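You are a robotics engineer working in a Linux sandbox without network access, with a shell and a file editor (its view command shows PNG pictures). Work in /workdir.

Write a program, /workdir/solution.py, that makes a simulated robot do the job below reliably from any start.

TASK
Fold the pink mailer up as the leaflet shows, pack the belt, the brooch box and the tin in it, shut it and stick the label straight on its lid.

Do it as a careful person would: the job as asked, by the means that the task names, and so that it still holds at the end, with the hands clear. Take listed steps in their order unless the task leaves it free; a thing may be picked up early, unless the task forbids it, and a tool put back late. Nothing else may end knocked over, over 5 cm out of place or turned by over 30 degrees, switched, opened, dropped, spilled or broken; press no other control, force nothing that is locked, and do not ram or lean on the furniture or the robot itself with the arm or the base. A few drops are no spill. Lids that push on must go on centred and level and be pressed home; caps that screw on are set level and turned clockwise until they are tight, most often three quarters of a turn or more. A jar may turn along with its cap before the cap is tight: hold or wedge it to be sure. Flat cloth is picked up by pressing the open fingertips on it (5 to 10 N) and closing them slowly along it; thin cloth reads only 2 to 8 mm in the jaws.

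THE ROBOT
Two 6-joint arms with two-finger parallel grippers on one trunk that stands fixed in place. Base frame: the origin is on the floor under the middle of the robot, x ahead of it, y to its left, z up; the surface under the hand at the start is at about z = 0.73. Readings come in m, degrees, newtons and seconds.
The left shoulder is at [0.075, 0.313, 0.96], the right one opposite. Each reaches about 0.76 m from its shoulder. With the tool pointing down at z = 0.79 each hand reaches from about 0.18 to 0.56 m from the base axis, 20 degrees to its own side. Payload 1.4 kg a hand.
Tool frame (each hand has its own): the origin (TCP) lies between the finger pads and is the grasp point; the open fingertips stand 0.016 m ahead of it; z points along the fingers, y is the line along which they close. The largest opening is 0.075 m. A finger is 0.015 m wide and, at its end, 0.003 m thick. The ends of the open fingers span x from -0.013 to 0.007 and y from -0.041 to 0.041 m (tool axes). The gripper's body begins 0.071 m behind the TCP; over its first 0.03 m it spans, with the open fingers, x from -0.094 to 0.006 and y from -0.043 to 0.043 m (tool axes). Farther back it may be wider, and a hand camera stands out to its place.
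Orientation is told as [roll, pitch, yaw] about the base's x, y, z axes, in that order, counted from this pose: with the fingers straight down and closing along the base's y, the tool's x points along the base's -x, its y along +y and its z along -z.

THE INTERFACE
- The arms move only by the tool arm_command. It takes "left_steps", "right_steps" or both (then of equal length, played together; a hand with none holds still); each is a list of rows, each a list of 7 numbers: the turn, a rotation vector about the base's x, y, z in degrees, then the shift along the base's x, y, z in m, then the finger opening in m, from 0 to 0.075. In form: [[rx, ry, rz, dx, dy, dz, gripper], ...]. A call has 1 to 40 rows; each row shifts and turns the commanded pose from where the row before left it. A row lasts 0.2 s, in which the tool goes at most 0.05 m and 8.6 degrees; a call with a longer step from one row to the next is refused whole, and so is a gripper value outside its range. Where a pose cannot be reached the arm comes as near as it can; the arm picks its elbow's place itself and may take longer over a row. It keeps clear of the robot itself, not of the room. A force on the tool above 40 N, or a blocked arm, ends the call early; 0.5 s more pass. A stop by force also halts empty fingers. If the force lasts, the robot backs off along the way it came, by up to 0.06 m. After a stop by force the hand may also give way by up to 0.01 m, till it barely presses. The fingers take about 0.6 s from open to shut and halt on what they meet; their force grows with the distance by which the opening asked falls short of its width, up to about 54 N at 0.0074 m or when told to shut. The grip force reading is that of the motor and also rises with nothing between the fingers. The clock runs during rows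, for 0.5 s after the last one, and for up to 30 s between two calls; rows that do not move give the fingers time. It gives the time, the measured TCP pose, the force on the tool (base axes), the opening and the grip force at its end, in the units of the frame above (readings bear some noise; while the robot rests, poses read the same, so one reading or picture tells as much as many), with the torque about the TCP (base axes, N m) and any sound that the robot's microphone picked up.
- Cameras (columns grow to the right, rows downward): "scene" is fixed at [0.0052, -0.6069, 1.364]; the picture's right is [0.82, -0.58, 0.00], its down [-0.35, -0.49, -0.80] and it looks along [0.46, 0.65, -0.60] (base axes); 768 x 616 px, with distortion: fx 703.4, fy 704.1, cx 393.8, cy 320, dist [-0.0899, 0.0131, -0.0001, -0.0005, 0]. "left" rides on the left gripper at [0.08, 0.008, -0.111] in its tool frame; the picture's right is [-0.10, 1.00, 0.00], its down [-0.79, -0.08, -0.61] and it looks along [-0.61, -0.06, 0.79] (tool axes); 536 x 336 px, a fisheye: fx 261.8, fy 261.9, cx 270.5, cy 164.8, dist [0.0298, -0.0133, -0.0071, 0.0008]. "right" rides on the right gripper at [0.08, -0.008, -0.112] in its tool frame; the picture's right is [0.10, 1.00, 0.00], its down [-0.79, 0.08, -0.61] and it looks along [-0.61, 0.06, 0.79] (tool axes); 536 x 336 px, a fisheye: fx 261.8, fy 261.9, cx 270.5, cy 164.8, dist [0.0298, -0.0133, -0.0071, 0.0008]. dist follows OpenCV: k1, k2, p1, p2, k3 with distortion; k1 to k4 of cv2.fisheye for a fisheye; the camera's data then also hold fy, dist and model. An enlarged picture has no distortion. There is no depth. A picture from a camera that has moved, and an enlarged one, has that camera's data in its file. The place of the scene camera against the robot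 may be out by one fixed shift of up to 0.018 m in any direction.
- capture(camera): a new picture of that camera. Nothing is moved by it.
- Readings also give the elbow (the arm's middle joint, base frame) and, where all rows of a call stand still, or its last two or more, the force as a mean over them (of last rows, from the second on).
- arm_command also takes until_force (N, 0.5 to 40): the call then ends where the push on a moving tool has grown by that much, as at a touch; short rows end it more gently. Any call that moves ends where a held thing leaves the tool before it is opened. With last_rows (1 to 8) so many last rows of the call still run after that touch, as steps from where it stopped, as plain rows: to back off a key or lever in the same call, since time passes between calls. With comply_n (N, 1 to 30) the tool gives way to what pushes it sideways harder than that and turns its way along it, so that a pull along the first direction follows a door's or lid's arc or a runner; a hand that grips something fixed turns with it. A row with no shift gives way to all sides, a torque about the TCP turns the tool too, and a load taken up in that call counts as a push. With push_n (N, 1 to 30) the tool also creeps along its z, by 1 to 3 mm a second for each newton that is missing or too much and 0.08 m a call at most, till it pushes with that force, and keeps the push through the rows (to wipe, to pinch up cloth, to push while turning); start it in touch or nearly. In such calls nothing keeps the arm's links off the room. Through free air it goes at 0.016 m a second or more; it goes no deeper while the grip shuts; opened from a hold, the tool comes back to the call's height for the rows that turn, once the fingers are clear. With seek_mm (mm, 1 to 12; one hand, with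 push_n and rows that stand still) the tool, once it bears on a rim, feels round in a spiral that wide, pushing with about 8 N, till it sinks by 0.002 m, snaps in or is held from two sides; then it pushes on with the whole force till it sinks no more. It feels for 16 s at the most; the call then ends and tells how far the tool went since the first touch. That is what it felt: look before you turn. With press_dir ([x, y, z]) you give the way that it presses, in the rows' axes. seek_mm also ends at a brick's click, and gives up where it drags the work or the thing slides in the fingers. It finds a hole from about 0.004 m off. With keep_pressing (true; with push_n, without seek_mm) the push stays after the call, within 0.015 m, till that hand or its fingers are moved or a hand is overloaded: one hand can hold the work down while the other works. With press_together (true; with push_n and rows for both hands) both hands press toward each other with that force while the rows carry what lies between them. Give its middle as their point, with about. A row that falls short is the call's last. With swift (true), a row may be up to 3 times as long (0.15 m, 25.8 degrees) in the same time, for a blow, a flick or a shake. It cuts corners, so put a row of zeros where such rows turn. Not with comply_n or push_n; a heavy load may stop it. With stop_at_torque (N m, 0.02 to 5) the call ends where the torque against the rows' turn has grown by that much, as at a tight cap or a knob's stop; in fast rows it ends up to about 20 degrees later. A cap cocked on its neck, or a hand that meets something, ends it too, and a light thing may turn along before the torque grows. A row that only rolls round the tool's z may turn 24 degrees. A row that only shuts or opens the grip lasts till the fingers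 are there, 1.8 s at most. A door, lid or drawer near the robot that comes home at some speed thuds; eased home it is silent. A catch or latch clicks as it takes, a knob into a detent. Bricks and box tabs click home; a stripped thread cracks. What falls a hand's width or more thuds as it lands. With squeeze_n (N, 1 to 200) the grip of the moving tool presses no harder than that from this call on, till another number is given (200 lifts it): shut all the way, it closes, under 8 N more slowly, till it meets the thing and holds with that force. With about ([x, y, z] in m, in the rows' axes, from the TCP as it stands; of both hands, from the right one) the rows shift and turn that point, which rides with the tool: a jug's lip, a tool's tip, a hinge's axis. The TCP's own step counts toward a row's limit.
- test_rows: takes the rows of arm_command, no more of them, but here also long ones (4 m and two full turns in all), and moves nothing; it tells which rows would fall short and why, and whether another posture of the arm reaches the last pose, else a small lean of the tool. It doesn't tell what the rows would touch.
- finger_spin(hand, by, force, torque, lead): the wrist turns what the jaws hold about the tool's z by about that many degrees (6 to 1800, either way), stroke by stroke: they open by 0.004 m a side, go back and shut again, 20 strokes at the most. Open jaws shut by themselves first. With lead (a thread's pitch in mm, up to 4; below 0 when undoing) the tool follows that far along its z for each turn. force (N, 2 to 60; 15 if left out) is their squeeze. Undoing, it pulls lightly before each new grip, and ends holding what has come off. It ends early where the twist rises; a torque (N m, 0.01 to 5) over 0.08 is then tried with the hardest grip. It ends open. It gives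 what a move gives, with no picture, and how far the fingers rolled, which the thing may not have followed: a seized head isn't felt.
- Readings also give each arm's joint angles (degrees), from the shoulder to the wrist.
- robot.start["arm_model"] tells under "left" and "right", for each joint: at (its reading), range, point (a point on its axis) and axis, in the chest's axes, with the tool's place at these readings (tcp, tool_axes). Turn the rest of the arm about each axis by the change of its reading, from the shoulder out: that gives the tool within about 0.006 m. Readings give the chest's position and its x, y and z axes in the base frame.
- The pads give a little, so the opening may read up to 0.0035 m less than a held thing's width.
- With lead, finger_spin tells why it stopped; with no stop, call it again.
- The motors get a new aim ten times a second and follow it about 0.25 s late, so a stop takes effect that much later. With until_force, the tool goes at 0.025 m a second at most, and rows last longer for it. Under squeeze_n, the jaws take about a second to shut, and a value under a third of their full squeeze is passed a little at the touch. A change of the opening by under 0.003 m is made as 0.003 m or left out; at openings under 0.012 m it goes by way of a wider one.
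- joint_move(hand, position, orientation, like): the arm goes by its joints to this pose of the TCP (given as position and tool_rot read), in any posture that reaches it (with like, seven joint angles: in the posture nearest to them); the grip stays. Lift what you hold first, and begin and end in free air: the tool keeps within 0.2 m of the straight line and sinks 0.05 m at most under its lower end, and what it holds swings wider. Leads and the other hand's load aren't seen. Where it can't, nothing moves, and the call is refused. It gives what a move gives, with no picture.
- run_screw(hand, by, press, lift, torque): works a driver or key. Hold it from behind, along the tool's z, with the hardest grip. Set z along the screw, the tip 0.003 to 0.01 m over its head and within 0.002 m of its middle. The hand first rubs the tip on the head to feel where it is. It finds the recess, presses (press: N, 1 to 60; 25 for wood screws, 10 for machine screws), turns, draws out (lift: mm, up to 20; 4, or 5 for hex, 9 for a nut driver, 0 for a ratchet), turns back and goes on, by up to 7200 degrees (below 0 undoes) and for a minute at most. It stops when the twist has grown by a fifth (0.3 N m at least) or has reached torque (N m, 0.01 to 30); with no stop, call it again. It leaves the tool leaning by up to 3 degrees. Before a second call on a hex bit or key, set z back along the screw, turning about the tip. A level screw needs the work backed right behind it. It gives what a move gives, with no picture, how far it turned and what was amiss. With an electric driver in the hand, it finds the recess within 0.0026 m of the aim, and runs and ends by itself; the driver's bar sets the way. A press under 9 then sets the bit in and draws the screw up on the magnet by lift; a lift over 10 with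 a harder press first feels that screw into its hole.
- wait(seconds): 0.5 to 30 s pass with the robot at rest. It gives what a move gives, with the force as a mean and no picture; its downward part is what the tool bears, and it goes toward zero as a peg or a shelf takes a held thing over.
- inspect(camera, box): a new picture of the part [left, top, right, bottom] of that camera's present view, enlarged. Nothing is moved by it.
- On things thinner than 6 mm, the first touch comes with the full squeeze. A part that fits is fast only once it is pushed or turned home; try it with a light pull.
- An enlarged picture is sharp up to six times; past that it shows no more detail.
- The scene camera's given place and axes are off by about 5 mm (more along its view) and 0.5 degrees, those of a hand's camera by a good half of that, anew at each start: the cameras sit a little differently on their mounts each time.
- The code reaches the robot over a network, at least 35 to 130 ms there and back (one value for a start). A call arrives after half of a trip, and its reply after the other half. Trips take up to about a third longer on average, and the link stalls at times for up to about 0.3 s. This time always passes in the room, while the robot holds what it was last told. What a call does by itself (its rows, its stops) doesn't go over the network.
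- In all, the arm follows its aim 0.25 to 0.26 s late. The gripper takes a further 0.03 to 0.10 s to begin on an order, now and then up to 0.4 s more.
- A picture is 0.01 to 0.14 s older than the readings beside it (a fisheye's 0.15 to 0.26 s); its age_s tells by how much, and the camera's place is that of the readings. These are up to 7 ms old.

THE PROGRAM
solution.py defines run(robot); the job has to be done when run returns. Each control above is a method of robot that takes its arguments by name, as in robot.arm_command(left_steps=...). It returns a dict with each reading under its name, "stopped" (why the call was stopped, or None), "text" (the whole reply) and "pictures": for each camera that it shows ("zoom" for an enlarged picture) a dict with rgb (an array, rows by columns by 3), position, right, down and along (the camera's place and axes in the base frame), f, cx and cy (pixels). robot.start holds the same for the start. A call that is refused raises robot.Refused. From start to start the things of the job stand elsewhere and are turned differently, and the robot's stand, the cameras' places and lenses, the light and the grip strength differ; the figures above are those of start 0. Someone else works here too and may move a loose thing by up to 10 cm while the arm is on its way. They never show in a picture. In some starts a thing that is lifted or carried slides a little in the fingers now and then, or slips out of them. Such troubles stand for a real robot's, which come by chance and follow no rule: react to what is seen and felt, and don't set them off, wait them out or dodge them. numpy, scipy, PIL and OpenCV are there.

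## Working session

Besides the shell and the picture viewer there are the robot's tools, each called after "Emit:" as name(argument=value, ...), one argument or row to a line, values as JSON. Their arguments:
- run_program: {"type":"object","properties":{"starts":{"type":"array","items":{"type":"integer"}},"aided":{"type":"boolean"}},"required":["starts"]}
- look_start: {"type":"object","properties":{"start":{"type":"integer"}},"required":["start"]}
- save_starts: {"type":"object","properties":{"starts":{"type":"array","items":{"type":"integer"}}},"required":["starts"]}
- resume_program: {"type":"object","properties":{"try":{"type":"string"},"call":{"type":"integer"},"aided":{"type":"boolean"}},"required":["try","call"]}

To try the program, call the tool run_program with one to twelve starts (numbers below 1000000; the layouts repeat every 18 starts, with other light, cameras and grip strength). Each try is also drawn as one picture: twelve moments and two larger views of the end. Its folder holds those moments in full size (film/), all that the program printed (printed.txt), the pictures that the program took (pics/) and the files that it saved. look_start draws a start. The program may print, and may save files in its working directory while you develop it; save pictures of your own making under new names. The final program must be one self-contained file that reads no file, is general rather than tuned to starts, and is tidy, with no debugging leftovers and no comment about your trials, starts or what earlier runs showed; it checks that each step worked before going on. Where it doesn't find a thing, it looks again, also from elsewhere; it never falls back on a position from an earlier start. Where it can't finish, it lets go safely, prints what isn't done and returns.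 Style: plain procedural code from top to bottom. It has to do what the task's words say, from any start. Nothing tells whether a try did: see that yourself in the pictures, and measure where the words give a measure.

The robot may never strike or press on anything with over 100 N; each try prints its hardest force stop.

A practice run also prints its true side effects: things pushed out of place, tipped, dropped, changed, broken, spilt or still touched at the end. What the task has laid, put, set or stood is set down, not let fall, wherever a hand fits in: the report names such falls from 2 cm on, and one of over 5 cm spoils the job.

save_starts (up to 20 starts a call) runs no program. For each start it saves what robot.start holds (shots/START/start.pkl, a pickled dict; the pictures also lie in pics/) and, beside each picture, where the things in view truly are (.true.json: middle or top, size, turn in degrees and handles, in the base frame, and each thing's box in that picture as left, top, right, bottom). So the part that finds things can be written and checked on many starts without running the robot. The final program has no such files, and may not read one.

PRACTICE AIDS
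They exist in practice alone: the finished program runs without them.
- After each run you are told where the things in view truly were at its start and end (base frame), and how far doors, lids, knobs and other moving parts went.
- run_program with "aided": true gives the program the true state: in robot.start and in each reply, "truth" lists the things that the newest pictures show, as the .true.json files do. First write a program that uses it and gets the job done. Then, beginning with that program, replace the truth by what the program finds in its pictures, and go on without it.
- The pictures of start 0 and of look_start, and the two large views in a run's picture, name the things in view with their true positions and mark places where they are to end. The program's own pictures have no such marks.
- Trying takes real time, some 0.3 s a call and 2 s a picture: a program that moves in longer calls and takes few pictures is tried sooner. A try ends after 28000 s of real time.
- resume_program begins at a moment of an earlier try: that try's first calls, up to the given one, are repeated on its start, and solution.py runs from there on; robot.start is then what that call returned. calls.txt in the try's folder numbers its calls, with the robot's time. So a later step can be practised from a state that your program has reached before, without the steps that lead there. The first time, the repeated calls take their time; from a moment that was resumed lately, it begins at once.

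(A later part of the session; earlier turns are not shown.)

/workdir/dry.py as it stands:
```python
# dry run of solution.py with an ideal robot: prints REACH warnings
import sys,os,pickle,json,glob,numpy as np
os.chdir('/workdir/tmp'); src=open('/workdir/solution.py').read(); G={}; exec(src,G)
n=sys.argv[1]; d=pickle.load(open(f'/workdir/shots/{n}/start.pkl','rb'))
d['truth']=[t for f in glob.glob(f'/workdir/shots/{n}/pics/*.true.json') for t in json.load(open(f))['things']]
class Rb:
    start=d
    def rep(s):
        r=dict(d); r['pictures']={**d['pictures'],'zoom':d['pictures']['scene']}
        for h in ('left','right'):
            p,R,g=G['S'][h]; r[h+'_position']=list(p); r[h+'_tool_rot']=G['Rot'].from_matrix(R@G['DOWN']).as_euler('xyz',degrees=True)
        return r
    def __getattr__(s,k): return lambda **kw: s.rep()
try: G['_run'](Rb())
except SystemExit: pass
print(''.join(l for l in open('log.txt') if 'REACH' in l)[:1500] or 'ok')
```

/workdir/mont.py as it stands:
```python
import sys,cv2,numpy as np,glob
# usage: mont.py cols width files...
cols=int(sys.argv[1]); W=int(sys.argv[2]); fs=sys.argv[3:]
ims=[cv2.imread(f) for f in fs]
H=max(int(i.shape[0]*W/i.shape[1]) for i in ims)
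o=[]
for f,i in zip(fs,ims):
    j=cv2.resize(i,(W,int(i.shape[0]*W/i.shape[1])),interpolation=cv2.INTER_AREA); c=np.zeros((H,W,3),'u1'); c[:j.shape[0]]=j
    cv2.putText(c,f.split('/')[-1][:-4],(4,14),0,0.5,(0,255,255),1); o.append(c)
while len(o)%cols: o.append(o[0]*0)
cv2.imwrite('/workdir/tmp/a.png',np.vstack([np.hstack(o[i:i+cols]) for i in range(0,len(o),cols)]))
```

```bash
cd /workdir && cat src/40_vision.py src/50_start.py src/60_moves.py
```

```text
# ---------------------------------------------------------------- pictures

def camera_pose(view):
    """Where a hand's camera truly was, by the present calibration."""
    hand, q = view["camera"], view["q"]
    p, R = forward(hand, q + joint_error(hand, q, view["load"]))[:2]
    mount = ARM[hand]["mount"]
    return p + R @ (view["mounted"][0] + mount[:3]), R @ turn(mount[3:]) @ view["mounted"][1]


def take(camera):
    view = dict(STATE["robot"].capture(camera=camera)["pictures"][camera], camera=camera)
    u, _, v = np.linalg.svd(np.array([view["right"], view["down"], view["along"]]).T)
    view.update(eye=1000 * np.array(view["position"]), axes=u @ v)
    if camera in HANDS:
        p, R = read_pose(camera)
        view.update(q=read_joints(camera), load=ARM[camera]["load"], gap=read_gap(camera),
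                    mounted=(R.T @ (view["eye"] - p), R.T @ view["axes"]))
        view["eye"], view["axes"] = camera_pose(view)
    add_features(view)
    return view


def add_features(view):
    """'pink' is high on the card; 'hidden' marks the border and what is as dark as a gripper."""
    rgb = view["rgb"].astype(np.float32)
    pink = cv2.GaussianBlur((rgb[..., 0] + rgb[..., 2]) / 2 - 0.8 * rgb[..., 1], (0, 0), 0.8)
    light = cv2.GaussianBlur(rgb.mean(2), (0, 0), 1.5)
    hue = cv2.GaussianBlur((rgb[..., 0] + rgb[..., 2]) / 2 - rgb[..., 1], (0, 0), 2)
    dark = (light < 0.5 * np.median(light[hue >= np.percentile(hue, 96)])).astype(np.uint8)
    hidden = cv2.dilate(cv2.morphologyEx(dark, cv2.MORPH_OPEN, np.ones((7, 7))), np.ones((9, 9)))
    hidden[:2] = hidden[-2:] = hidden[:, :2] = hidden[:, -2:] = 1
    view.update(pink=pink, hidden=hidden.astype(np.float32))


def project(view, points, eye=None, camera_axes=None):
    """Pixels of points; far outside the picture for those that the lens cannot see."""
    q = (points - (view["eye"] if eye is None else eye)) @ (view["axes"] if camera_axes is None else camera_axes)
    radius = np.hypot(q[..., 0], q[..., 1]) + 1e-9
    angle = np.arctan2(radius, q[..., 2])
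    k = view.get("dist", np.zeros(5))
    if view.get("model") == "fisheye":
        seen, t = angle < 1.25, angle
        scale = t * (1 + k[0] * t ** 2 + k[1] * t ** 4 + k[2] * t ** 6 + k[3] * t ** 8) / radius
    else:
        seen, t = angle < 0.9, np.tan(angle)
        scale = t * (1 + k[0] * t ** 2 + k[1] * t ** 4 + k[4] * t ** 6) / radius
    scale = np.where(seen, scale, 5 / radius)
    return np.stack([view["f"] * scale * q[..., 0] + view["cx"],
                     view.get("fy", view["f"]) * scale * q[..., 1] + view["cy"]], -1)


def sample(image, pixels):
    flat = pixels.reshape(len(pixels), -1, 2).astype(np.float32)
    values = cv2.remap(image, flat[..., 0], flat[..., 1], cv2.INTER_LINEAR, borderMode=cv2.BORDER_REPLICATE)
    return values.reshape(pixels.shape[:-1] + image.shape[2:])


def plane_grid(xs, ys, z):
    x, y = np.meshgrid(xs, ys, indexing="ij")
    return np.stack([x, y, np.full_like(x, z, dtype=float)], -1)


# ---------------------------------------------------------------- finding the flat blank

def search_blank(view):
    """(score, place, yaw) of the flat blank, to a few centimetres."""
    cell = 5.0
    grid = plane_grid(np.arange(0, 900, cell), np.arange(-650, 550, cell), MAILER["place"][2])
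    pixels = project(view, grid)
    rgb = sample(view["rgb"], pixels).astype(np.float32)
    seen = (sample(view["hidden"], pixels) < 0.5).astype(np.float32)
    pink = ((rgb[..., 0] + rgb[..., 2]) / 2 - rgb[..., 1]) / (rgb.mean(2) + 20)
    pink = np.clip(pink - np.percentile(pink[seen > 0], 35), 0, 0.07) * seen
    best = (0.0, MAILER["place"], MAILER["yaw"])
    for yaw in np.arange(-150.0, -29, 4):
        inside = np.zeros((131, 131), np.float32)
        for panel in PANELS.values():
            corners = panel["outline"] @ turn(yaw * UP)[:2, :2].T / cell + 65
            cv2.fillPoly(inside, [np.round(corners[:, ::-1]).astype(np.int32)], 1)
        around = cv2.dilate(inside, np.ones((13, 13))) - inside
        sums = [cv2.filter2D(image, -1, mask, borderType=cv2.BORDER_CONSTANT)
                for mask in (inside, around) for image in (pink, seen)]
        score = (sums[0] / (sums[1] + 50) - sums[2] / (sums[3] + 50)) * np.sqrt(np.abs(sums[1] * sums[3]))
        at = np.unravel_index(score.argmax(), score.shape)
        if score[at] > best[0]:
            best = (float(score[at]), grid[at], yaw)
    return best


def cut_edges(mailer, eye):
    """Points on the cut edges that the eye sees, steps along and out from them, and which have no card behind."""
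    frames = panel_frames(mailer)
    points, along, out, slots = [], [], [], []
    for name, (R, t) in frames.items():
        cuts = PANELS[name]["cuts"]
        face = np.sign((eye - t) @ R[:, 2]) * CARD / 2 * R[:, 2]
        points.append(cuts[:, :2] @ R[:, :2].T + t + face)
        along.append(cuts[:, 2:] @ R[:, :2].T)
        out.append((cuts[:, :1:-1] * (1, -1)) @ R[:, :2].T)
        slots += [name == "base"] * len(cuts)
    points, along, out = np.vstack(points), np.vstack(along), np.vstack(out)
    seen = first_hit(frames, eye, points - 0.3 * out) > 0.99
    free = np.isinf(first_hit(frames, eye, points + 4 * out)) | slots
    return points[seen], along[seen], out[seen], free[seen]


def edge_pixels(view, points, along, out, eye=None, camera_axes=None):
    """Pixels of edge points and the edges' outward normals in the picture."""
    pixels, ahead, beside = (project(view, points + step, eye, camera_axes) for step in (0, along, out))
    normals = unit((ahead - pixels)[:, ::-1] * (1, -1) + 1e-9)
    return pixels, normals * np.where(((beside - pixels) * normals).sum(1) < 0, -1, 1)[:, None]


def nearest_drop(view, pixels, normals, reach):
    """Along each normal, how far off the picture's pink falls most steeply, and by how much."""
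    steps = np.arange(-reach - 1, reach + 1.1, 0.5)
    line = pixels[:, None] + steps[:, None] * normals[:, None]
    profile = np.mean([sample(view["pink"], line + k * normals[:, None, ::-1] * (1, -1)) for k in (-1, 0, 1)], 0)
    steps = steps[2:-2]
    drop = (profile[:, :-4] - profile[:, 4:]) * (1 - sample(view["hidden"], line[:, 2:-2]))
    best = np.clip((drop * np.exp(-0.5 * (steps / reach) ** 2)).argmax(1), 1, len(steps) - 2)
    before, peak, after = (drop[np.arange(len(best)), best + k] for k in (-1, 0, 1))
    shift = 0.25 * np.clip((before - after) / np.minimum(before - 2 * peak + after, -1e-6), -2, 2)
    return steps[best] + shift, peak * (sample(view["hidden"], pixels) < 0.1)


def locate_camera(view, doubt):
    """Fit the camera's pose to the flat blank's edges. Gives (eye, axes, covariance), or None."""
    eye, camera_axes = view["eye"], view["axes"]
    points, along, out, free = cut_edges(MAILER, eye)
    soft = cv2.GaussianBlur(view["pink"], (0, 0), 3)

    def contrast(swing):
        pixels, normals = edge_pixels(view, points[free], along[free], out[free], eye, camera_axes @ turn(swing))
        a, b = pixels - 4 * normals, pixels + 4 * normals
        return ((sample(soft, a) - sample(soft, b)) * (1 - sample(view["hidden"], a)) * (1 - sample(view["hidden"], b))).sum()

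    swings = np.arange(-doubt, doubt + 0.1, 1.5)
    camera_axes = camera_axes @ turn(max(((a, b, c) for a in swings for b in swings for c in swings[::2]), key=contrast))
    prior = np.diag(4 / vec(12, 12, 12, 3, 3, 3) ** 2)
    for reach in (12, 8, 5, 3, 3):
        pixels, normals = edge_pixels(view, points, along, out, eye, camera_axes)
        shift, drop = nearest_drop(view, pixels, normals, reach)
        if (drop > 0).sum() < 80:
            return None
        use = (drop > max(1.5, 0.25 * np.percentile(drop[drop > 0], 85))) & (free | (reach <= 3))
        found = (pixels + shift[:, None] * normals)[use]

        def misses(x):
            return ((project(view, points[use], eye + x[:3], turn(x[3:]) @ camera_axes) - found) * normals[use]).sum(1)

        for _ in range(4):
            miss = misses(np.zeros(6))
            slope = np.array([(misses(0.01 * e) - miss) / 0.01 for e in np.eye(6)]).T
            weighted = slope / (1 + (miss / max(0.5, reach / 5)) ** 2)[:, None]
            information = weighted.T @ slope + prior
            x = -np.linalg.solve(information, weighted.T @ miss + prior @ np.r_[eye - view["eye"], 0, 0, 0])
            eye, camera_axes = eye + x[:3], turn(x[3:]) @ camera_axes
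    if (np.abs(miss) < 1).sum() < max(90, 0.72 * len(miss)):
        return None
    return eye, camera_axes, 2 * np.linalg.inv(information)


def fingertip_corner(view, side):
    """The corner of a fingertip that the hand's own camera sees against what lies ahead, in tool axes."""
    return vec(4.3, side * (view["gap"] / 2 + 2.0), 0)


def find_fingertip(view, side):
    """Pixel of an open fingertip, if it stands out against a light ground."""
    u, v = np.round(project(view, fingertip_corner(view, side), *view["mounted"])).astype(int)
    patch = view["rgb"][v - 20:v + 20, u - 24:u + 24].astype(np.float32).mean(2)
    patch = cv2.resize(patch, None, fx=4, fy=4, interpolation=cv2.INTER_CUBIC)
    finger, ground = np.percentile(patch[-24:], 8), np.median(patch[:60])
    if ground < 1.8 * finger or np.percentile(patch[:24], 2) < 0.7 * ground:
        return None
    dark = cv2.morphologyEx((patch < (finger + ground) / 2).astype(np.uint8), cv2.MORPH_OPEN, np.ones((9, 9)))
    parts = cv2.connectedComponents(dark)[1]
    rows, columns = np.nonzero(parts == np.bincount(parts[-1], dark[-1]).argmax())
    top = columns[rows < rows.min() + 12]
    off = vec((top.mean() - 1.5) / 4 - 24, (rows.min() - 2) / 4 - 20)
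    return vec(u, v) + off if np.ptp(top) <= 40 and np.linalg.norm(off) < 14 else None


def adjust_arms(views, touches=()):
    """Find the joints' offsets and sag, the cameras' mounts and the blank's place that explain all views and touches."""
    place, yaw = vec(*MAILER["place"][:2], TABLE), MAILER["yaw"]
    tips = {}
    for view in views:
        for side, pixel in view["tips"].items():
            tips.setdefault((view["camera"], side), (view, []))[1].append(pixel)

    def misses(x):
        for hand, values in zip(HANDS, USUAL_ERRORS + ERROR_SPREAD * x[4:].reshape(2, 3, 6)):
            ARM[hand].update(zip(("offset", "sag", "mount"), values))
        MAILER.update(place=place + x[:3] * (40, 40, 0.7), yaw=yaw + 8 * x[3])
        frame, out = turn(MAILER["yaw"] * UP), [x]
        for view in views:
            eye, camera_axes = camera_pose(view)
            seen_eye, seen_axes, whiten = view["seen"]
            miss = whiten @ np.r_[eye - on_mailer(*seen_eye), rotvec(camera_axes @ (frame @ seen_axes).T)]
            out.append(miss / (1 + miss @ miss / 25) ** 0.25)
        for (hand, side), (view, pixels) in tips.items():
            mount, (eye, camera_axes) = ARM[hand]["mount"], view["mounted"]
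            pixel = project(view, fingertip_corner(view, side), eye + mount[:3], turn(mount[3:]) @ camera_axes)
            out.append((pixel - np.median(pixels, 0)) / 0.6)
        for hand, q, load in touches:
            p, R = forward(hand, q + joint_error(hand, q, load))[:2]
            out.append([(p[2] - overhang(R) - MAILER["place"][2] - CARD) / 0.5])
        return np.concatenate(out)

    misses(least_squares(misses, np.zeros(4 + 2 * USUAL_ERRORS.size), xtol=1e-4, ftol=1e-4).x)
    for hand in HANDS:
        q = ARM[hand]["q"]
        ARM[hand]["aim"] = pose(*forward(hand, q + joint_error(hand, q))[:2], ARM[hand]["aim"]["gap"])


def study(view, doubt):
    """Add to a hand's view where its camera stood on the blank and where its fingertips showed."""
    located = locate_camera(view, doubt)
    if located is None:
        return False
    eye, camera_axes, covariance = located
    play = jacobian(view["camera"], view["q"], eye) * vec(0.08, 0.08, 0.1, 0.15, 0.15, 0.15)
    whiten = np.linalg.cholesky(np.linalg.inv(covariance + play @ play.T + np.diag([0.1] * 3 + [0.002] * 3))).T
    view["seen"] = (in_mailer(eye), turn(-MAILER["yaw"] * UP) @ camera_axes, whiten)
    tips = {side: find_fingertip(view, side) for side in (1, -1) if view["gap"] > 70}
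    view["tips"] = {side: pixel for side, pixel in tips.items() if pixel is not None}
    return True


# ---------------------------------------------------------------- first look and calibration

def leaning(hand, point, tilt, roll=0.0, swing=0.0):
    """Tool axes that point down and, by the tilt, away from the shoulder."""
    out = turn(swing * UP) @ unit((point - SHOULDER[hand]) * (1, 1, 0))
    z = sin(tilt) * out - cos(tilt) * UP
    return turn(roll * z) @ axes(z, -out)


def find_blank():
    """Look from above, from several places if need be, until the blank's outline fits a picture."""
    for x, y in ((290, 110), (360, 170), (250, 40), (330, 260)):
        for hand in HANDS[::-1]:
            point = vec(x, -y * SIDE[hand], 930)
            travel(hand, pose(point, leaning(hand, point, 8, 0, -15 * SIDE[hand]), 75), rest=2)
            view = take(hand)
            _, MAILER["place"], MAILER["yaw"] = search_blank(view)
            if study(view, 4.5):
                adjust_arms([view])
                return view
            travel(hand, home(hand))
    raise Failed("the flat mailer was not found")


def calibration_poses(hand, view):
    """Varied poses from which the hand's camera sees much of the blank."""
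    chance = np.random.default_rng(1)
    edges = cut_edges(MAILER, view["eye"])[0]
    ways = []
    for roll in np.tile([-75, -40, 0, 40, 75], 150):
        point = on_mailer(*chance.uniform((-150, -120, 115), (150, 80, 150)))
        way = pose(point, leaning(hand, point, chance.uniform(0, 40), roll, chance.uniform(-50, 50)), 75)
        pixels = project(view, edges, point + way["R"] @ view["mounted"][0], way["R"] @ view["mounted"][1])
        shown = ((np.abs(pixels - (view["cx"], 105)) < (230, 95)).all(1)).mean()
        if (shown > 0.55 and sum(r == roll for r, _ in ways) < 2 and inverse(hand, point, way["R"])[1] > 12
                and clearance(hand, way, panel_frames(MAILER)) > 45):
            ways.append((roll, way))
    return [way for _, way in sorted(ways, key=lambda item: inverse(hand, item[1]["p"], item[1]["R"])[0][5])]


def touch_blank(hand):
    """Joint readings with the fingertips resting on the card, which tell their height."""
    touches = []
    for x, y in ((180, 0), (40, 85), (40, -85)):
        point = on_mailer(SIDE[hand] * x, y, CARD)
        tilts = [t for t in range(0, 50, 8) if inverse(hand, point + 30 * UP, leaning(hand, point, t))[1] > 12]
        ways = [pose(point, leaning(hand, point, tilt, roll)) for tilt in tilts for roll in (0, 50, -50)]
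        ways = [way for way in ways if room_clearance(arm_balls(hand, way)) > 25]
        if ways:
            press_on(hand, shifted(ways[0], overhang(ways[0]["R"]) * UP), 4)
            touches.append((hand, read_joints(hand), ARM[hand]["load"]))
            let_go(hand)
    travel(hand, home(hand))
    return touches


def calibrate():
    """The blank, whose outline is known, serves to measure where the hands truly are."""
    for hand in HANDS:
        aim = ARM[hand]["aim"]
        move({hand: pose(aim["p"] + UP * max(0, 940 - aim["p"][2]), aim["R"], aim["gap"])})
        jump(hand, home(hand))
    views = [find_blank()]
    for hand in (views[0]["camera"], other(views[0]["camera"])):
        good = 0
        for way in calibration_poses(hand, views[0]):
            travel(hand, way, rest=2)
            view = take(hand)
            if study(view, 3 if good > 2 else 7.5):
                views.append(view)
                good += 1
                if good == 3:
                    adjust_arms(views)
        travel(hand, home(hand))
        note("calibration views", hand, good)  #dev
        if good < 4:
            raise Failed(f"the {hand} hand's camera does not make out the mailer")
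    adjust_arms(views)
    touches = []
    for hand in HANDS:
        jump(hand, home(hand))
        touches += touch_blank(hand)
    adjust_arms(views, touches)
    note("calibrated", MAILER["place"], MAILER["yaw"], [(ARM[h]["offset"], ARM[h]["mount"]) for h in HANDS])  #dev
    note("touch misses", [round(forward(h, q + joint_error(h, q, l))[0][2] - 733 - overhang(forward(h, q)[1]), 1) for h, q, l in touches])  #dev
    return views


# ---------------------------------------------------------------- ways of handling the card

def tool(z, x):
    """Tool axes from directions in the mailer's frame."""
    return axes(along_mailer(*z), along_mailer(*x))


def slanted(tilt, heading, roll=0.0):
    """Tool axes that point down and, by the tilt, along a heading in the mailer's frame (0 is X, 90 is Y)."""
    out = vec(cos(heading), sin(heading), 0)
    R = tool(sin(tilt) * out - cos(tilt) * UP, -out)
    return turn(roll * R[:, 2]) @ R


def overhang(R, thickness=3.0):
    """How far the lowest corner of a fingertip lies under the middle of its end."""
    return 4.0 * abs(R[2, 0]) + thickness * abs(R[2, 1])


def shifted(way, shift=(0, 0, 0), **changes):
    return {**way, "p": way["p"] + shift, **changes}


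def press_on(hand, way, force):
    """Bring the fingertips down on a place and press on it."""
    travel(hand, shifted(way, 20 * UP - 15 * way["R"][:, 2]), rest=0)
    if not move({hand: [shifted(way, 6 * UP), shifted(way, -UP), shifted(way, force=-force * UP)]}, speed=7):
        raise Failed(f"the {hand} hand could not hold the mailer down")
    show(hand, "press")  #dev


def hold_down(hand, x, y, R, gap=0.0, force=16.0, height=CARD):
    press_on(hand, pose(on_mailer(x, y, height + overhang(R)), R, gap), force)


def let_go(hand, rise=30):
    way = shifted(ARM[hand]["aim"], force=np.zeros(3))
    move({hand: [way, shifted(way, 8 * UP), shifted(way, rise * UP - 15 * way["R"][:, 2])]}, speed=10, rest=0)


def holds(hand, spots, force=18.0):
    """Ways to press the mailer down with the shut fingertips at any of some spots."""
    for tilt in (30, 42, 54):
        for swing in (0, 20, -20, 40, -40, 60):
            for roll in (0, 45, -45, 90, -90):
                for x, y in spots:
                    point = on_mailer(x, y, CARD)
                    R = leaning(hand, point, tilt, roll * SIDE[hand], swing * SIDE[hand])
                    yield [pose(point + overhang(R) * UP, R, force=-force * UP)]


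def hold(hand, spots, beside, shapes=(), force=18.0):
    """Hold the mailer down, out of the way of what the other hand is to do."""
    way = roomiest(hand, holds(hand, spots, force), beside, [folded(), *shapes])[0]
    press_on(hand, shifted(way, force=np.zeros(3)), force)


def hook_path(panel, point, normal, side, top, away=4.0, tilt=4.0, grip=8.0, down=6.0):
    """A finger's pad lands beside a flat panel's edge, presses on the edge and carries it round the crease."""
    crease, hinge = on_mailer(*PANELS[panel]["crease"]), along_mailer(*cross(PANELS[panel]["out"], UP))
    point, normal = on_mailer(*point, 0), along_mailer(*unit(normal), 0)
    R = axes(-cos(tilt) * UP - sin(tilt) * normal, side * cross(normal, UP))

    def at(angle, away=0.0, lift=0.0, inward=0.0, down=0.0):
        swing = turn(angle * hinge)
        return pose(crease + swing @ (point - crease + away * normal) + lift * UP, R, 75,
                    -inward * swing @ normal - down * UP, int(np.sign(normal @ R[:, 1])))

    return [at(0, away, 25), at(0, away, 5), at(0, away, -1), at(0, away, down=down),
            at(0, inward=grip + down, down=down), *(at(angle, inward=grip) for angle in np.arange(0, top + 1, 3.0))]


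def hook_up(hand, panel, point, normal, top, spots, **how):
    """Raise a flat panel with one hand while the other holds the mailer down at one of the spots."""
    path = roomiest(hand, [hook_path(panel, point, normal, side, top, **how) for side in (1, -1)])
    hold(other(hand), spots, path[:1] + path[4::4] + path[-1:])
    normal = along_mailer(*unit(normal), 0)
    for _ in range(2):
        travel(hand, path[0], rest=0)
        move({hand: path[1]}, speed=8)
        settle(hand)
        move({hand: path[2:4]}, speed=3)
        show(hand, "land", path[0]["finger"])  #dev
        move({hand: path[4]}, speed=2)
        show(hand, "pressed", path[0]["finger"])  #dev
        move({hand: path[5:8]}, speed=4)
        tipzoom(hand,path[0]["finger"],24); show(hand, "lifted", path[0]["finger"])  #dev
        move({hand: path[8:]}, speed=4)
        show(hand, "top", path[0]["finger"])  #dev
        caught = (true_pose(hand)[0] - path[-1]["p"]) @ unit(path[-1]["force"]) < 10
        way = shifted(path[-1], force=np.zeros(3))
        move({hand: [way, shifted(way, 25 * normal + 5 * UP), shifted(way, 25 * normal + 40 * UP)]}, speed=10)
        if caught:
            break
        note("slipped")  #dev
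    let_go(other(hand))
```

```bash
cd /workdir && cat exp.py dev/devlib.py dev/dry.py devwrap.py build.sh res.sh dev/lib.py; ls runs
```

```text
def relook(h='right'):
    p=on_mailer(60*SIDE[h],-70,120); travel(h,pose(p,leaning(h,p,10,0,-15*SIDE[h])),rest=2); v=take(h); ok=study(v,6)
    se,sA,_=v['seen']; Rm=v['axes']@sA.T; MAILER['yaw']=rotvec(Rm)[2]; pl=v['eye']-Rm@se; MAILER['place']=vec(pl[0],pl[1],MAILER['place'][2]); note('look',pl,rotvec(Rm))
def drag(place,yaw,F=5):
    for h in HANDS: hold_down(h,115*SIDE[h],0,slanted(30,90+40*SIDE[h]),0,F)
    c=MAILER['place']; d=vec(*place,c[2])-c; Q=turn((yaw-MAILER['yaw'])*UP); P={}
    for h in HANDS:
        w=ARM[h]['aim']; p=c+d+Q@(w['p']-c); f=w['force']+0.9*F*unit(p-w['p'])
        P[h]=[shifted(w,force=f),shifted(w,p=p,force=f,R=Q@w['R']),shifted(w,p=p,R=Q@w['R'])]
    move(P,speed=5,spin=2)
    MAILER.update(place=c+d,yaw=yaw)
    for h in HANDS: let_go(h)
    travel('left',home('left'))
    relook()
def blade(p,psi,s):
    return tool((-s*cos(p)*cos(psi),cos(p)*sin(psi),-sin(p)),(0,-1,0))
def behind(s,th,r,X=62,off=7):
    return on_mailer(s*X,54+r*cos(th)+off*sin(th),1.5+r*sin(th)-off*cos(th))
def run(robot):
    start_arms(robot)
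    views=calibrate()
    L,Rr='left','right'
    def done():
        travel(L,home(L)); travel(Rr,home(Rr)); closeup(); use_truth(); note(tstr())
    hook_up(Rr,'front wall',(22,-114.7),(0,-1),45,[(22,40),(0,40),(-15,40)]); done()
    hook_up(L,'left lid wing',(-114.9,142),(-13.3,-10.8),60,[(-45,200),(-20,200),(0,200)],grip=7); done()
    hook_up(Rr,'right lid wing',(114.9,142),(13.3,-10.8),60,[(45,200),(20,200),(0,200)],grip=7); done()

import json, time, pickle
np.set_printoptions(suppress=True,linewidth=200,precision=1)
LOG=open('log.txt','w')
def note(*a):
    print(globals()['WRAP'].n if 'WRAP' in globals() else '',*[round(float(x),1) if isinstance(x,(float,np.floating)) else x for x in a],file=LOG); LOG.flush()
TRUTH={}
def truth(r=None):
    r=r or STATE['reply']; return {t['name'].replace('pink mailer ',''):t for t in r.get('truth',[])}
def tstr():
    T=truth(); s=''
    if 'pink mailer' in T:
        m=T['pink mailer']; s+=f"M{np.round(1000*vec(*m['centre'])).astype(int)} {m['yaw']:.0f} t{m['tilt']} "
    for k,t in T.items():
        if 'now' in t: TRUTH[k]=t['now']
    return s+' '.join(f"{''.join(w[0] for w in k.split())}={t['now']:.0f}" for k,t in sorted(T.items()) if 'now' in t and abs(t['now'])>0.5)
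def show(h,tag='',finger=0):
    r=STATE['reply']; p,R=true_pose(h); w=ARM[h]['aim']
    note(tag,h[0],'aim',in_mailer(w['p']+finger*w['gap']/2*w['R'][:,1]),'is',in_mailer(p+finger*read_gap(h)/2*R[:,1]),tstr())
def snap(*cams):
    for c in cams:
        r=STATE['robot'].capture(camera=c)
        if 'truth' in r: STATE['reply']={**STATE['reply'],'truth':r['truth']}
def closeup(half=260):
    c=dict(STATE['robot'].start['pictures']['scene']); c.update(eye=1000*c['position'],axes=np.array([c['right'],c['down'],c['along']]).T)
    P=on_mailer(0,20,50); u,v=project(c,P); a=half*c['f']/np.linalg.norm(P-c['eye'])
    r=STATE['robot'].inspect(camera='scene',box=[int(max(0,u-a*1.25)),int(max(0,v-a)),int(min(767,u+a*1.25)),int(min(615,v+a))])
    if 'truth' in r: STATE['reply']={**STATE['reply'],'truth':r['truth']}
def use_truth():
    tstr(); MAILER['folds'].update(TRUTH)
def tipzoom(h,finger,half=36):
    r=STATE['robot']; g=read_gap(h)
    c=r.start['pictures'][h]; p0=1000*vec(*r.start[h+'_position']); R0=Rotation.from_euler("xyz", r.start[h + "_tool_rot"], degrees=True).as_matrix() @ TOOL_DOWN
    p0=p0+TIP*R0[:,2]; u,v=project(c,p0+R0@vec(0,finger*g/2,0),1000*c['position'],np.array([c['right'],c['down'],c['along']]).T)
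    a=r.inspect(camera=h,box=[int(u-half*1.3),int(v-half),int(u+half*1.3),int(v+half)])
    if 'truth' in a: STATE['reply']={**STATE['reply'],'truth':a['truth']}
def pause(s):
    STATE['reply']=STATE['robot'].wait(seconds=s)
# dry run of exp.py's run() after calibration: python3 dev/dry.py x y yaw
import sys
exec(open('/workdir/dev/lib.py').read())
import pickle
def note(*a):
    if a and a[0]=='tight': print(*a)
def closeup(*a): pass
tipzoom=use_truth=snap=pause=closeup
tstr=lambda:''
exec(open('/workdir/exp.py').read())
class Rb:
    start=pickle.load(open('/workdir/shots/16/start.pkl','rb'))
def calibrate():
    MAILER.update(place=vec(float(sys.argv[1]),float(sys.argv[2]),730),yaw=float(sys.argv[3]))
    for h in HANDS: rows_to(h,home(h))
def send(rows,**o):
    w={h:ARM[h]['aim'] for h in HANDS}
    c={h:pose(*ARM[h]['command'],ARM[h]['aim']['gap']) for h in HANDS}
    v=(min(inverse(h,c[h]['p'],c[h]['R'])[1] for h in HANDS),hand_clearance(*[arm_balls(h,w[h]) for h in HANDS]),hand_clearance(*[arm_balls(h,c[h]) for h in HANDS]),min(room_clearance(arm_balls(h,x[h])) for h in HANDS for x in(w,c)))
    if min(v)<12: print(list(rows),[in_mailer(w[h]['p']) for h in rows],'ik,hands,cmd hands,room',vec(*v))
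    return True
def settle(h): pass
def true_pose(h): return (ARM[h]['aim']['p'],ARM[h]['aim']['R']) if 'aim' in ARM[h] else read_pose(h)
def read_gap(h): return ARM[h]['aim']['gap'] if 'aim' in ARM[h] else 75
def relook(*a): pass
run(Rb()); print('ok')

_run=run
def run(robot):
    import pickle as _p, numpy as _n, traceback
    cfg=RESUME
    old=[]
    if cfg:
        with open(cfg[0]+'/replies.pkl','rb') as f:
            while len(old)<cfg[1]+1: old.append(_p.load(f))
    out=open('replies.pkl','wb')
    class W:
        Refused=getattr(robot,'Refused',Exception); n=0
        start=old[0][2] if old else dict(robot.start)
        def __getattr__(s,k):
            def f(**kw):
                W.n+=1
                if W.n<len(old):
                    k0,kw0,r=old[W.n]
                    if k0!=k: raise RuntimeError(f'replay mismatch at {W.n}: {k0} vs {k}')
                    if k=='arm_command':
                        for a in ('left_steps','right_steps'):
                            if (a in kw)!=(a in kw0): print('replay differs',W.n)
                            elif a in kw:
                                d=_n.abs(_n.sum(kw[a],0)-_n.sum(kw0[a],0))[:6]
                                if d[3:].max()>0.004 or d[:3].max()>1: print('replay differs',W.n,d.round(4))
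                    kw=kw0
                else:
                    try: r=getattr(robot,k)(**kw)
                    except W.Refused as e: r=e
                _p.dump((k,kw,r if not isinstance(r,Exception) else str(r)),out); out.flush()
                if isinstance(r,(Exception,str)): raise W.Refused(str(r))
                return r
            return f
    _p.dump(('start',{},W.start),out)
    globals()['WRAP']=W
    _run(W())
#!/bin/bash
# build.sh [run call]   (EXP=file appended after src)
cd /workdir
if [ -n "$1" ]; then R="('$(ls -d /workdir/runs/$1*)',$2)"; else R=None; fi
(cat src/*.py dev/devlib.py ${EXP-exp.py}; echo; echo "RESUME=$R"; cat devwrap.py) > solution.py
#!/bin/bash
# res.sh cols width : show log + montage of last run
d=$(ls -d /workdir/runs/* | tail -1); cat $d/log.txt
f=$(ls $d/pics/*.png | grep -v 000_ | tail -${3:-99}); [ -n "$f" ] && python3 /workdir/mont.py ${1:-3} ${2:-400} $f
true
import glob,sys
exec(''.join(open(f).read() for f in sorted(glob.glob('/workdir/src/*.py'))))
np.set_printoptions(suppress=True,linewidth=200,precision=1)
def note(*a): pass
def show(*a): pass
002_start16
003_start16
004_start16
005_start16
006_start16
007_start16
008_start16
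009_start16
010_start16
011_start16
012_start16
013_start16
014_start16
015_start16
016_start13
016_start16
017_start13
017_start16
018_start16
019_start16
020_start16
021_start16
022_start16
023_start16
024_start16
025_start16
```

```bash
cd /workdir && ./build.sh && python3 dev/dry.py 347 -66 -88
```

```text
['left'] [array([-85.9, 165.6,   2.6])] ik,hands,cmd hands,room [ 12.   45.1  33.2 204.2]
ok
```

Emit:
run_program(
  starts=[13],
  aided=true,
)

```text
start 13: the program crashed; ended at 285 s after 231 calls; force stops 1, the hardest at 40 N; side effects: order box lid is still touched; picture: runs/026_start13/film.png
truly, at the start (base frame, m): pink mailer middle [0.347, -0.066, 0.731], turned -88.0 degrees; belt middle [0.309, 0.276, 0.744], turned -87.0 degrees; pink mailer inside top [0.351, -0.066, 0.733], turned -88.0 degrees; brooch box middle [0.389, 0.281, 0.744], turned -83.0 degrees; tin middle [0.469, 0.285, 0.744], turned -87.0 degrees; label middle [0.414, -0.302, 0.805], turned -121.0 degrees; pink mailer front wall middle [0.263, -0.068, 0.731], turned to 0.0 degrees (shut 90.0, open 0.0); pink mailer back wall middle [0.432, -0.064, 0.731], turned to -0.0 degrees (shut 90.0, open 0.0); pink mailer right outer wall middle [0.35, -0.185, 0.731], turned to -0.0 degrees (shut 90.0, open 0.0); pink mailer right front ear middle [0.267, -0.177, 0.731], turned to -0.0 degrees (shut 90.0, open 0.0); pink mailer left outer wall middle [0.344, 0.053, 0.731], turned to -0.0 degrees (shut 90.0, open 0.0); pink mailer left front ear middle [0.261, 0.041, 0.731], turned to -0.0 degrees (shut 90.0, open 0.0); pink mailer right wall top middle [0.351, -0.219, 0.731], turned to 0.0 degrees (shut 90.0, open 0.0); pink mailer right back ear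 middle [0.433, -0.172, 0.731], turned to 0.0 degrees (shut 90.0, open 0.0); pink mailer left back ear middle [0.427, 0.045, 0.731], turned to 0.0 degrees (shut 90.0, open 0.0); pink mailer left wall top middle [0.343, 0.087, 0.731], turned to 0.0 degrees (shut 90.0, open 0.0)
truly, at the end (base frame, m): pink mailer middle [0.36, -0.074, 0.732], turned -91.0 degrees; belt middle [0.309, 0.276, 0.744], turned -87.0 degrees; pink mailer inside top [0.364, -0.074, 0.733], turned -91.0 degrees; brooch box middle [0.389, 0.281, 0.744], turned -83.0 degrees; tin middle [0.469, 0.285, 0.744], turned -87.0 degrees; label middle [0.414, -0.302, 0.805], turned -121.0 degrees; pink mailer lid middle [0.527, -0.078, 0.731], turned to 0.0 degrees (shut 90.0, open 0.0); pink mailer tuck flap middle [0.607, -0.08, 0.732], turned to 0.2 degrees (shut 90.0, open 0.0); pink mailer left lid wing middle [0.53, 0.021, 0.732], turned to 0.1 degrees (shut 90.0, open 0.0); pink mailer back wall middle [0.445, -0.076, 0.732], turned to -0.0 degrees (shut 90.0, open 0.0); pink mailer right lid wing middle [0.525, -0.178, 0.732], turned to 0.1 degrees (shut 90.0, open 0.0); pink mailer left back ear middle [0.446, 0.032, 0.732], turned to 0.3 degrees (shut 90.0, open 0.0); pink mailer right back ear middle [0.441, -0.185, 0.732], turned to 0.2 degrees (shut 90.0, open 0.0); pink mailer left outer wall middle [0.363, 0.045, 0.732], turned to 0.1 degrees (shut 90.0, open 0.0); pink mailer left wall top middle [0.364, 0.078, 0.732], turned to -0.1 degrees (shut 90.0, open 0.0); pink mailer right outer wall middle [0.357, -0.193, 0.732], turned to 0.1 degrees (shut 90.0, open 0.0)
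truly, parts that move: pink mailer front wall turns from 90 (shut) to 0 (open) degrees: 0 at the start, 0 to 0.4 on the way, -0 at the end; pink mailer back wall turns from 90 (shut) to 0 (open) degrees: -0 at the start, -0 to 0.1 on the way, -0 at the end; pink mailer right outer wall turns from 90 (shut) to 0 (open) degrees: -0 at the start, -0 to 0.2 on the way, 0.1 at the end; pink mailer right front ear turns from 90 (shut) to 0 (open) degrees: -0 at the start, -0 to -0 on the way, 0 at the end; pink mailer left outer wall turns from 90 (shut) to 0 (open) degrees: -0 at the start, -0 to 0.5 on the way, 0.1 at the end; pink mailer left front ear turns from 90 (shut) to 0 (open) degrees: -0 at the start, -0 to 0.2 on the way, 0.2 at the end; pink mailer right wall top turns from 90 (shut) to 0 (open) degrees: 0 at the start, 0 to 0 on the way, -0 at the end; pink mailer right back ear turns from 90 (shut) to 0 (open) degrees: 0 at the start, 0 to 0.2 on the way, 0.2 at the end
Traceback (most recent call last):
  File "solution.py", line 1063, in run
    _run(W())
    ~~~~^^^^^
  File "solution.py", line 1025, in run
    hook_up(Rr,'right lid wing',(114.9,142),(13.3,-10.8),60,[(45,200),(20,200),(0,200)],grip=7); done()
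    ~~~~~~~^^^^^^^^^^^^^^^^^^^^^^^^^^^^^^^^^^^^^^^^^^^^^^^^^^^^^^^^^^^^^^^^^^^^^^^^^^^^^^^^^^^^
  File "solution.py", line 940, in hook_up
    hold(other(hand), spots, path[:1] + path[4::4] + path[-1:])
    ~~~~^^^^^^^^^^^^^^^^^^^^^^^^^^^^^^^^^^^^^^^^^^^^^^^^^^^^^^^
  File "solution.py", line 919, in hold
    press_on(hand, shifted(way, force=np.zeros(3)), force)
    ~~~~~~~~^^^^^^^^^^^^^^^^^^^^^^^^^^^^^^^^^^^^^^^^^^^^^^
  File "solution.py", line 892, in press_on
    raise Failed(f"the {hand} hand could not hold the mailer down")
<run_path>.Failed: the left hand could not hold the mailer down
```

```bash
cd /workdir && ./res.sh 4 300 8
```

```text
41 calibration views right 10
73 calibration views left 10
78 press l aim [-180.   -0.    3.] is [-181.2   -2.1   -0.2] M[347 -66 732] -88 t0 
84 press l aim [-40.   85.    3.6] is [-40.2  83.1   0.9] M[347 -66 732] -88 t0 
90 press l aim [-40. -85.   3.] is [-40.7 -87.7   1.4] M[347 -66 731] -88 t0 
99 press r aim [180.   0.   3.] is [180.4  -3.6  10.1] M[347 -66 732] -88 t0 
105 press r aim [40. 85.  3.] is [39.1 82.3  1.4] M[347 -66 732] -88 t0 
111 press r aim [ 40. -85.   3.] is [ 39.4 -87.    2.8] M[347 -66 732] -88 t0 
115 calibrated [351.9 -65.1 731. ] -88.7 [(array([ 0.7, -0.7, -0.1, -1.5,  2.2,  0.9]), array([-0.4,  2.8, -1.8, -0. , -0.1, -0.2])), (array([-0.3,  0.6, -0. , -0.8,  0.1,  1.3]), array([-1.6,  1.3,  5.5, -0. , -0.1, -0.1]))]
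115 touch misses [np.float64(-0.5), np.float64(0.6), np.float64(1.3), np.float64(6.3), np.float64(-1.1), np.float64(-1.1)]
119 press l aim [ 0.  40.   6.3] is [ 1.8 41.9  7.1] M[347 -66 731] -88 t0 
131 settle right 3 [-1.7 -2.9  0.3]
133 land r aim [  22.  -118.7    0. ] is [  19.1 -116.     1.8] M[347 -66 731] -88 t0 
135 pressed r aim [  22.  -114.7    0. ] is [  9.4 -56.5   9.1] M[347 -66 731] -88 t0 
138 lifted r aim [  22.  -114.4    6.3] is [ 14.2 -71.7  15.6] M[347 -66 731] -88 t0 
140 top r aim [ 22.  -96.9  42.9] is [ 18.9 -71.1  43.1] M[347 -66 731] -88 t0 
142 slipped
152 settle right 3 [ 0.5  0.3 -0. ]
154 land r aim [  22.  -118.7    0. ] is [  23.6 -119.7   -0.9] M[347 -66 731] -88 t0 
156 pressed r aim [  22.  -114.7    0. ] is [  32.4 -111.8   -0.1] M[353 -67 731] -86 t0 
159 lifted r aim [  22.  -114.4    6.3] is [ 17.2 -84.1  11.9] M[353 -67 731] -86 t0 
161 top r aim [ 22.  -96.9  42.9] is [ 18.6 -71.5  41.6] M[353 -67 731] -86 t0 
163 slipped
170 M[353 -67 732] -86 t0 
174 press r aim [ -0. 200.   5.] is [  0.3 200.5   3. ] M[352 -67 732] -86 t0 
186 settle left 3 [ 1.4  2.1 -0. ]
188 STOP stopped in row 5 (left hand): the force on the tool passed its limit at 40 N (the readings are from after the stop); the commanded pose is now the measured one
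188 land l aim [-117.7  137.3   -0.6] is [-117.5  137.4   -0.5] M[353 -67 732] -86 t0 
190 pressed l aim [-114.9  142.     0. ] is [-69.8 164.6   6. ] M[358 -74 732] -91 t0 
193 lifted l aim [-114.7  142.     3.9] is [-79.8 162.   16.9] M[358 -74 732] -91 t0 
195 top l aim [-96.2 142.   32.4] is [-84.3 152.9  21.8] M[358 -74 732] -91 t0 
197 slipped
209 settle left 3 [ 0.4 -1.1  2.8]
211 land l aim [-118.   139.5    0. ] is [-116.6  141.6   -0.7] M[358 -74 732] -91 t0 
213 pressed l aim [-114.9  142.     0. ] is [-70.2 166.4   4.6] M[359 -74 731] -91 t0 
216 lifted l aim [-114.7  142.     3.9] is [-79.5 164.2  17.1] M[359 -74 731] -91 t0 
218 top l aim [-96.2 142.   32.4] is [-83.6 154.   22. ] M[359 -74 731] -91 t0 
220 slipped
227 M[359 -74 732] -91 t0 
231 STOP stopped in row 10 (left hand): the arm was blocked (hand on something outside); the commanded pose is now the measured one
```

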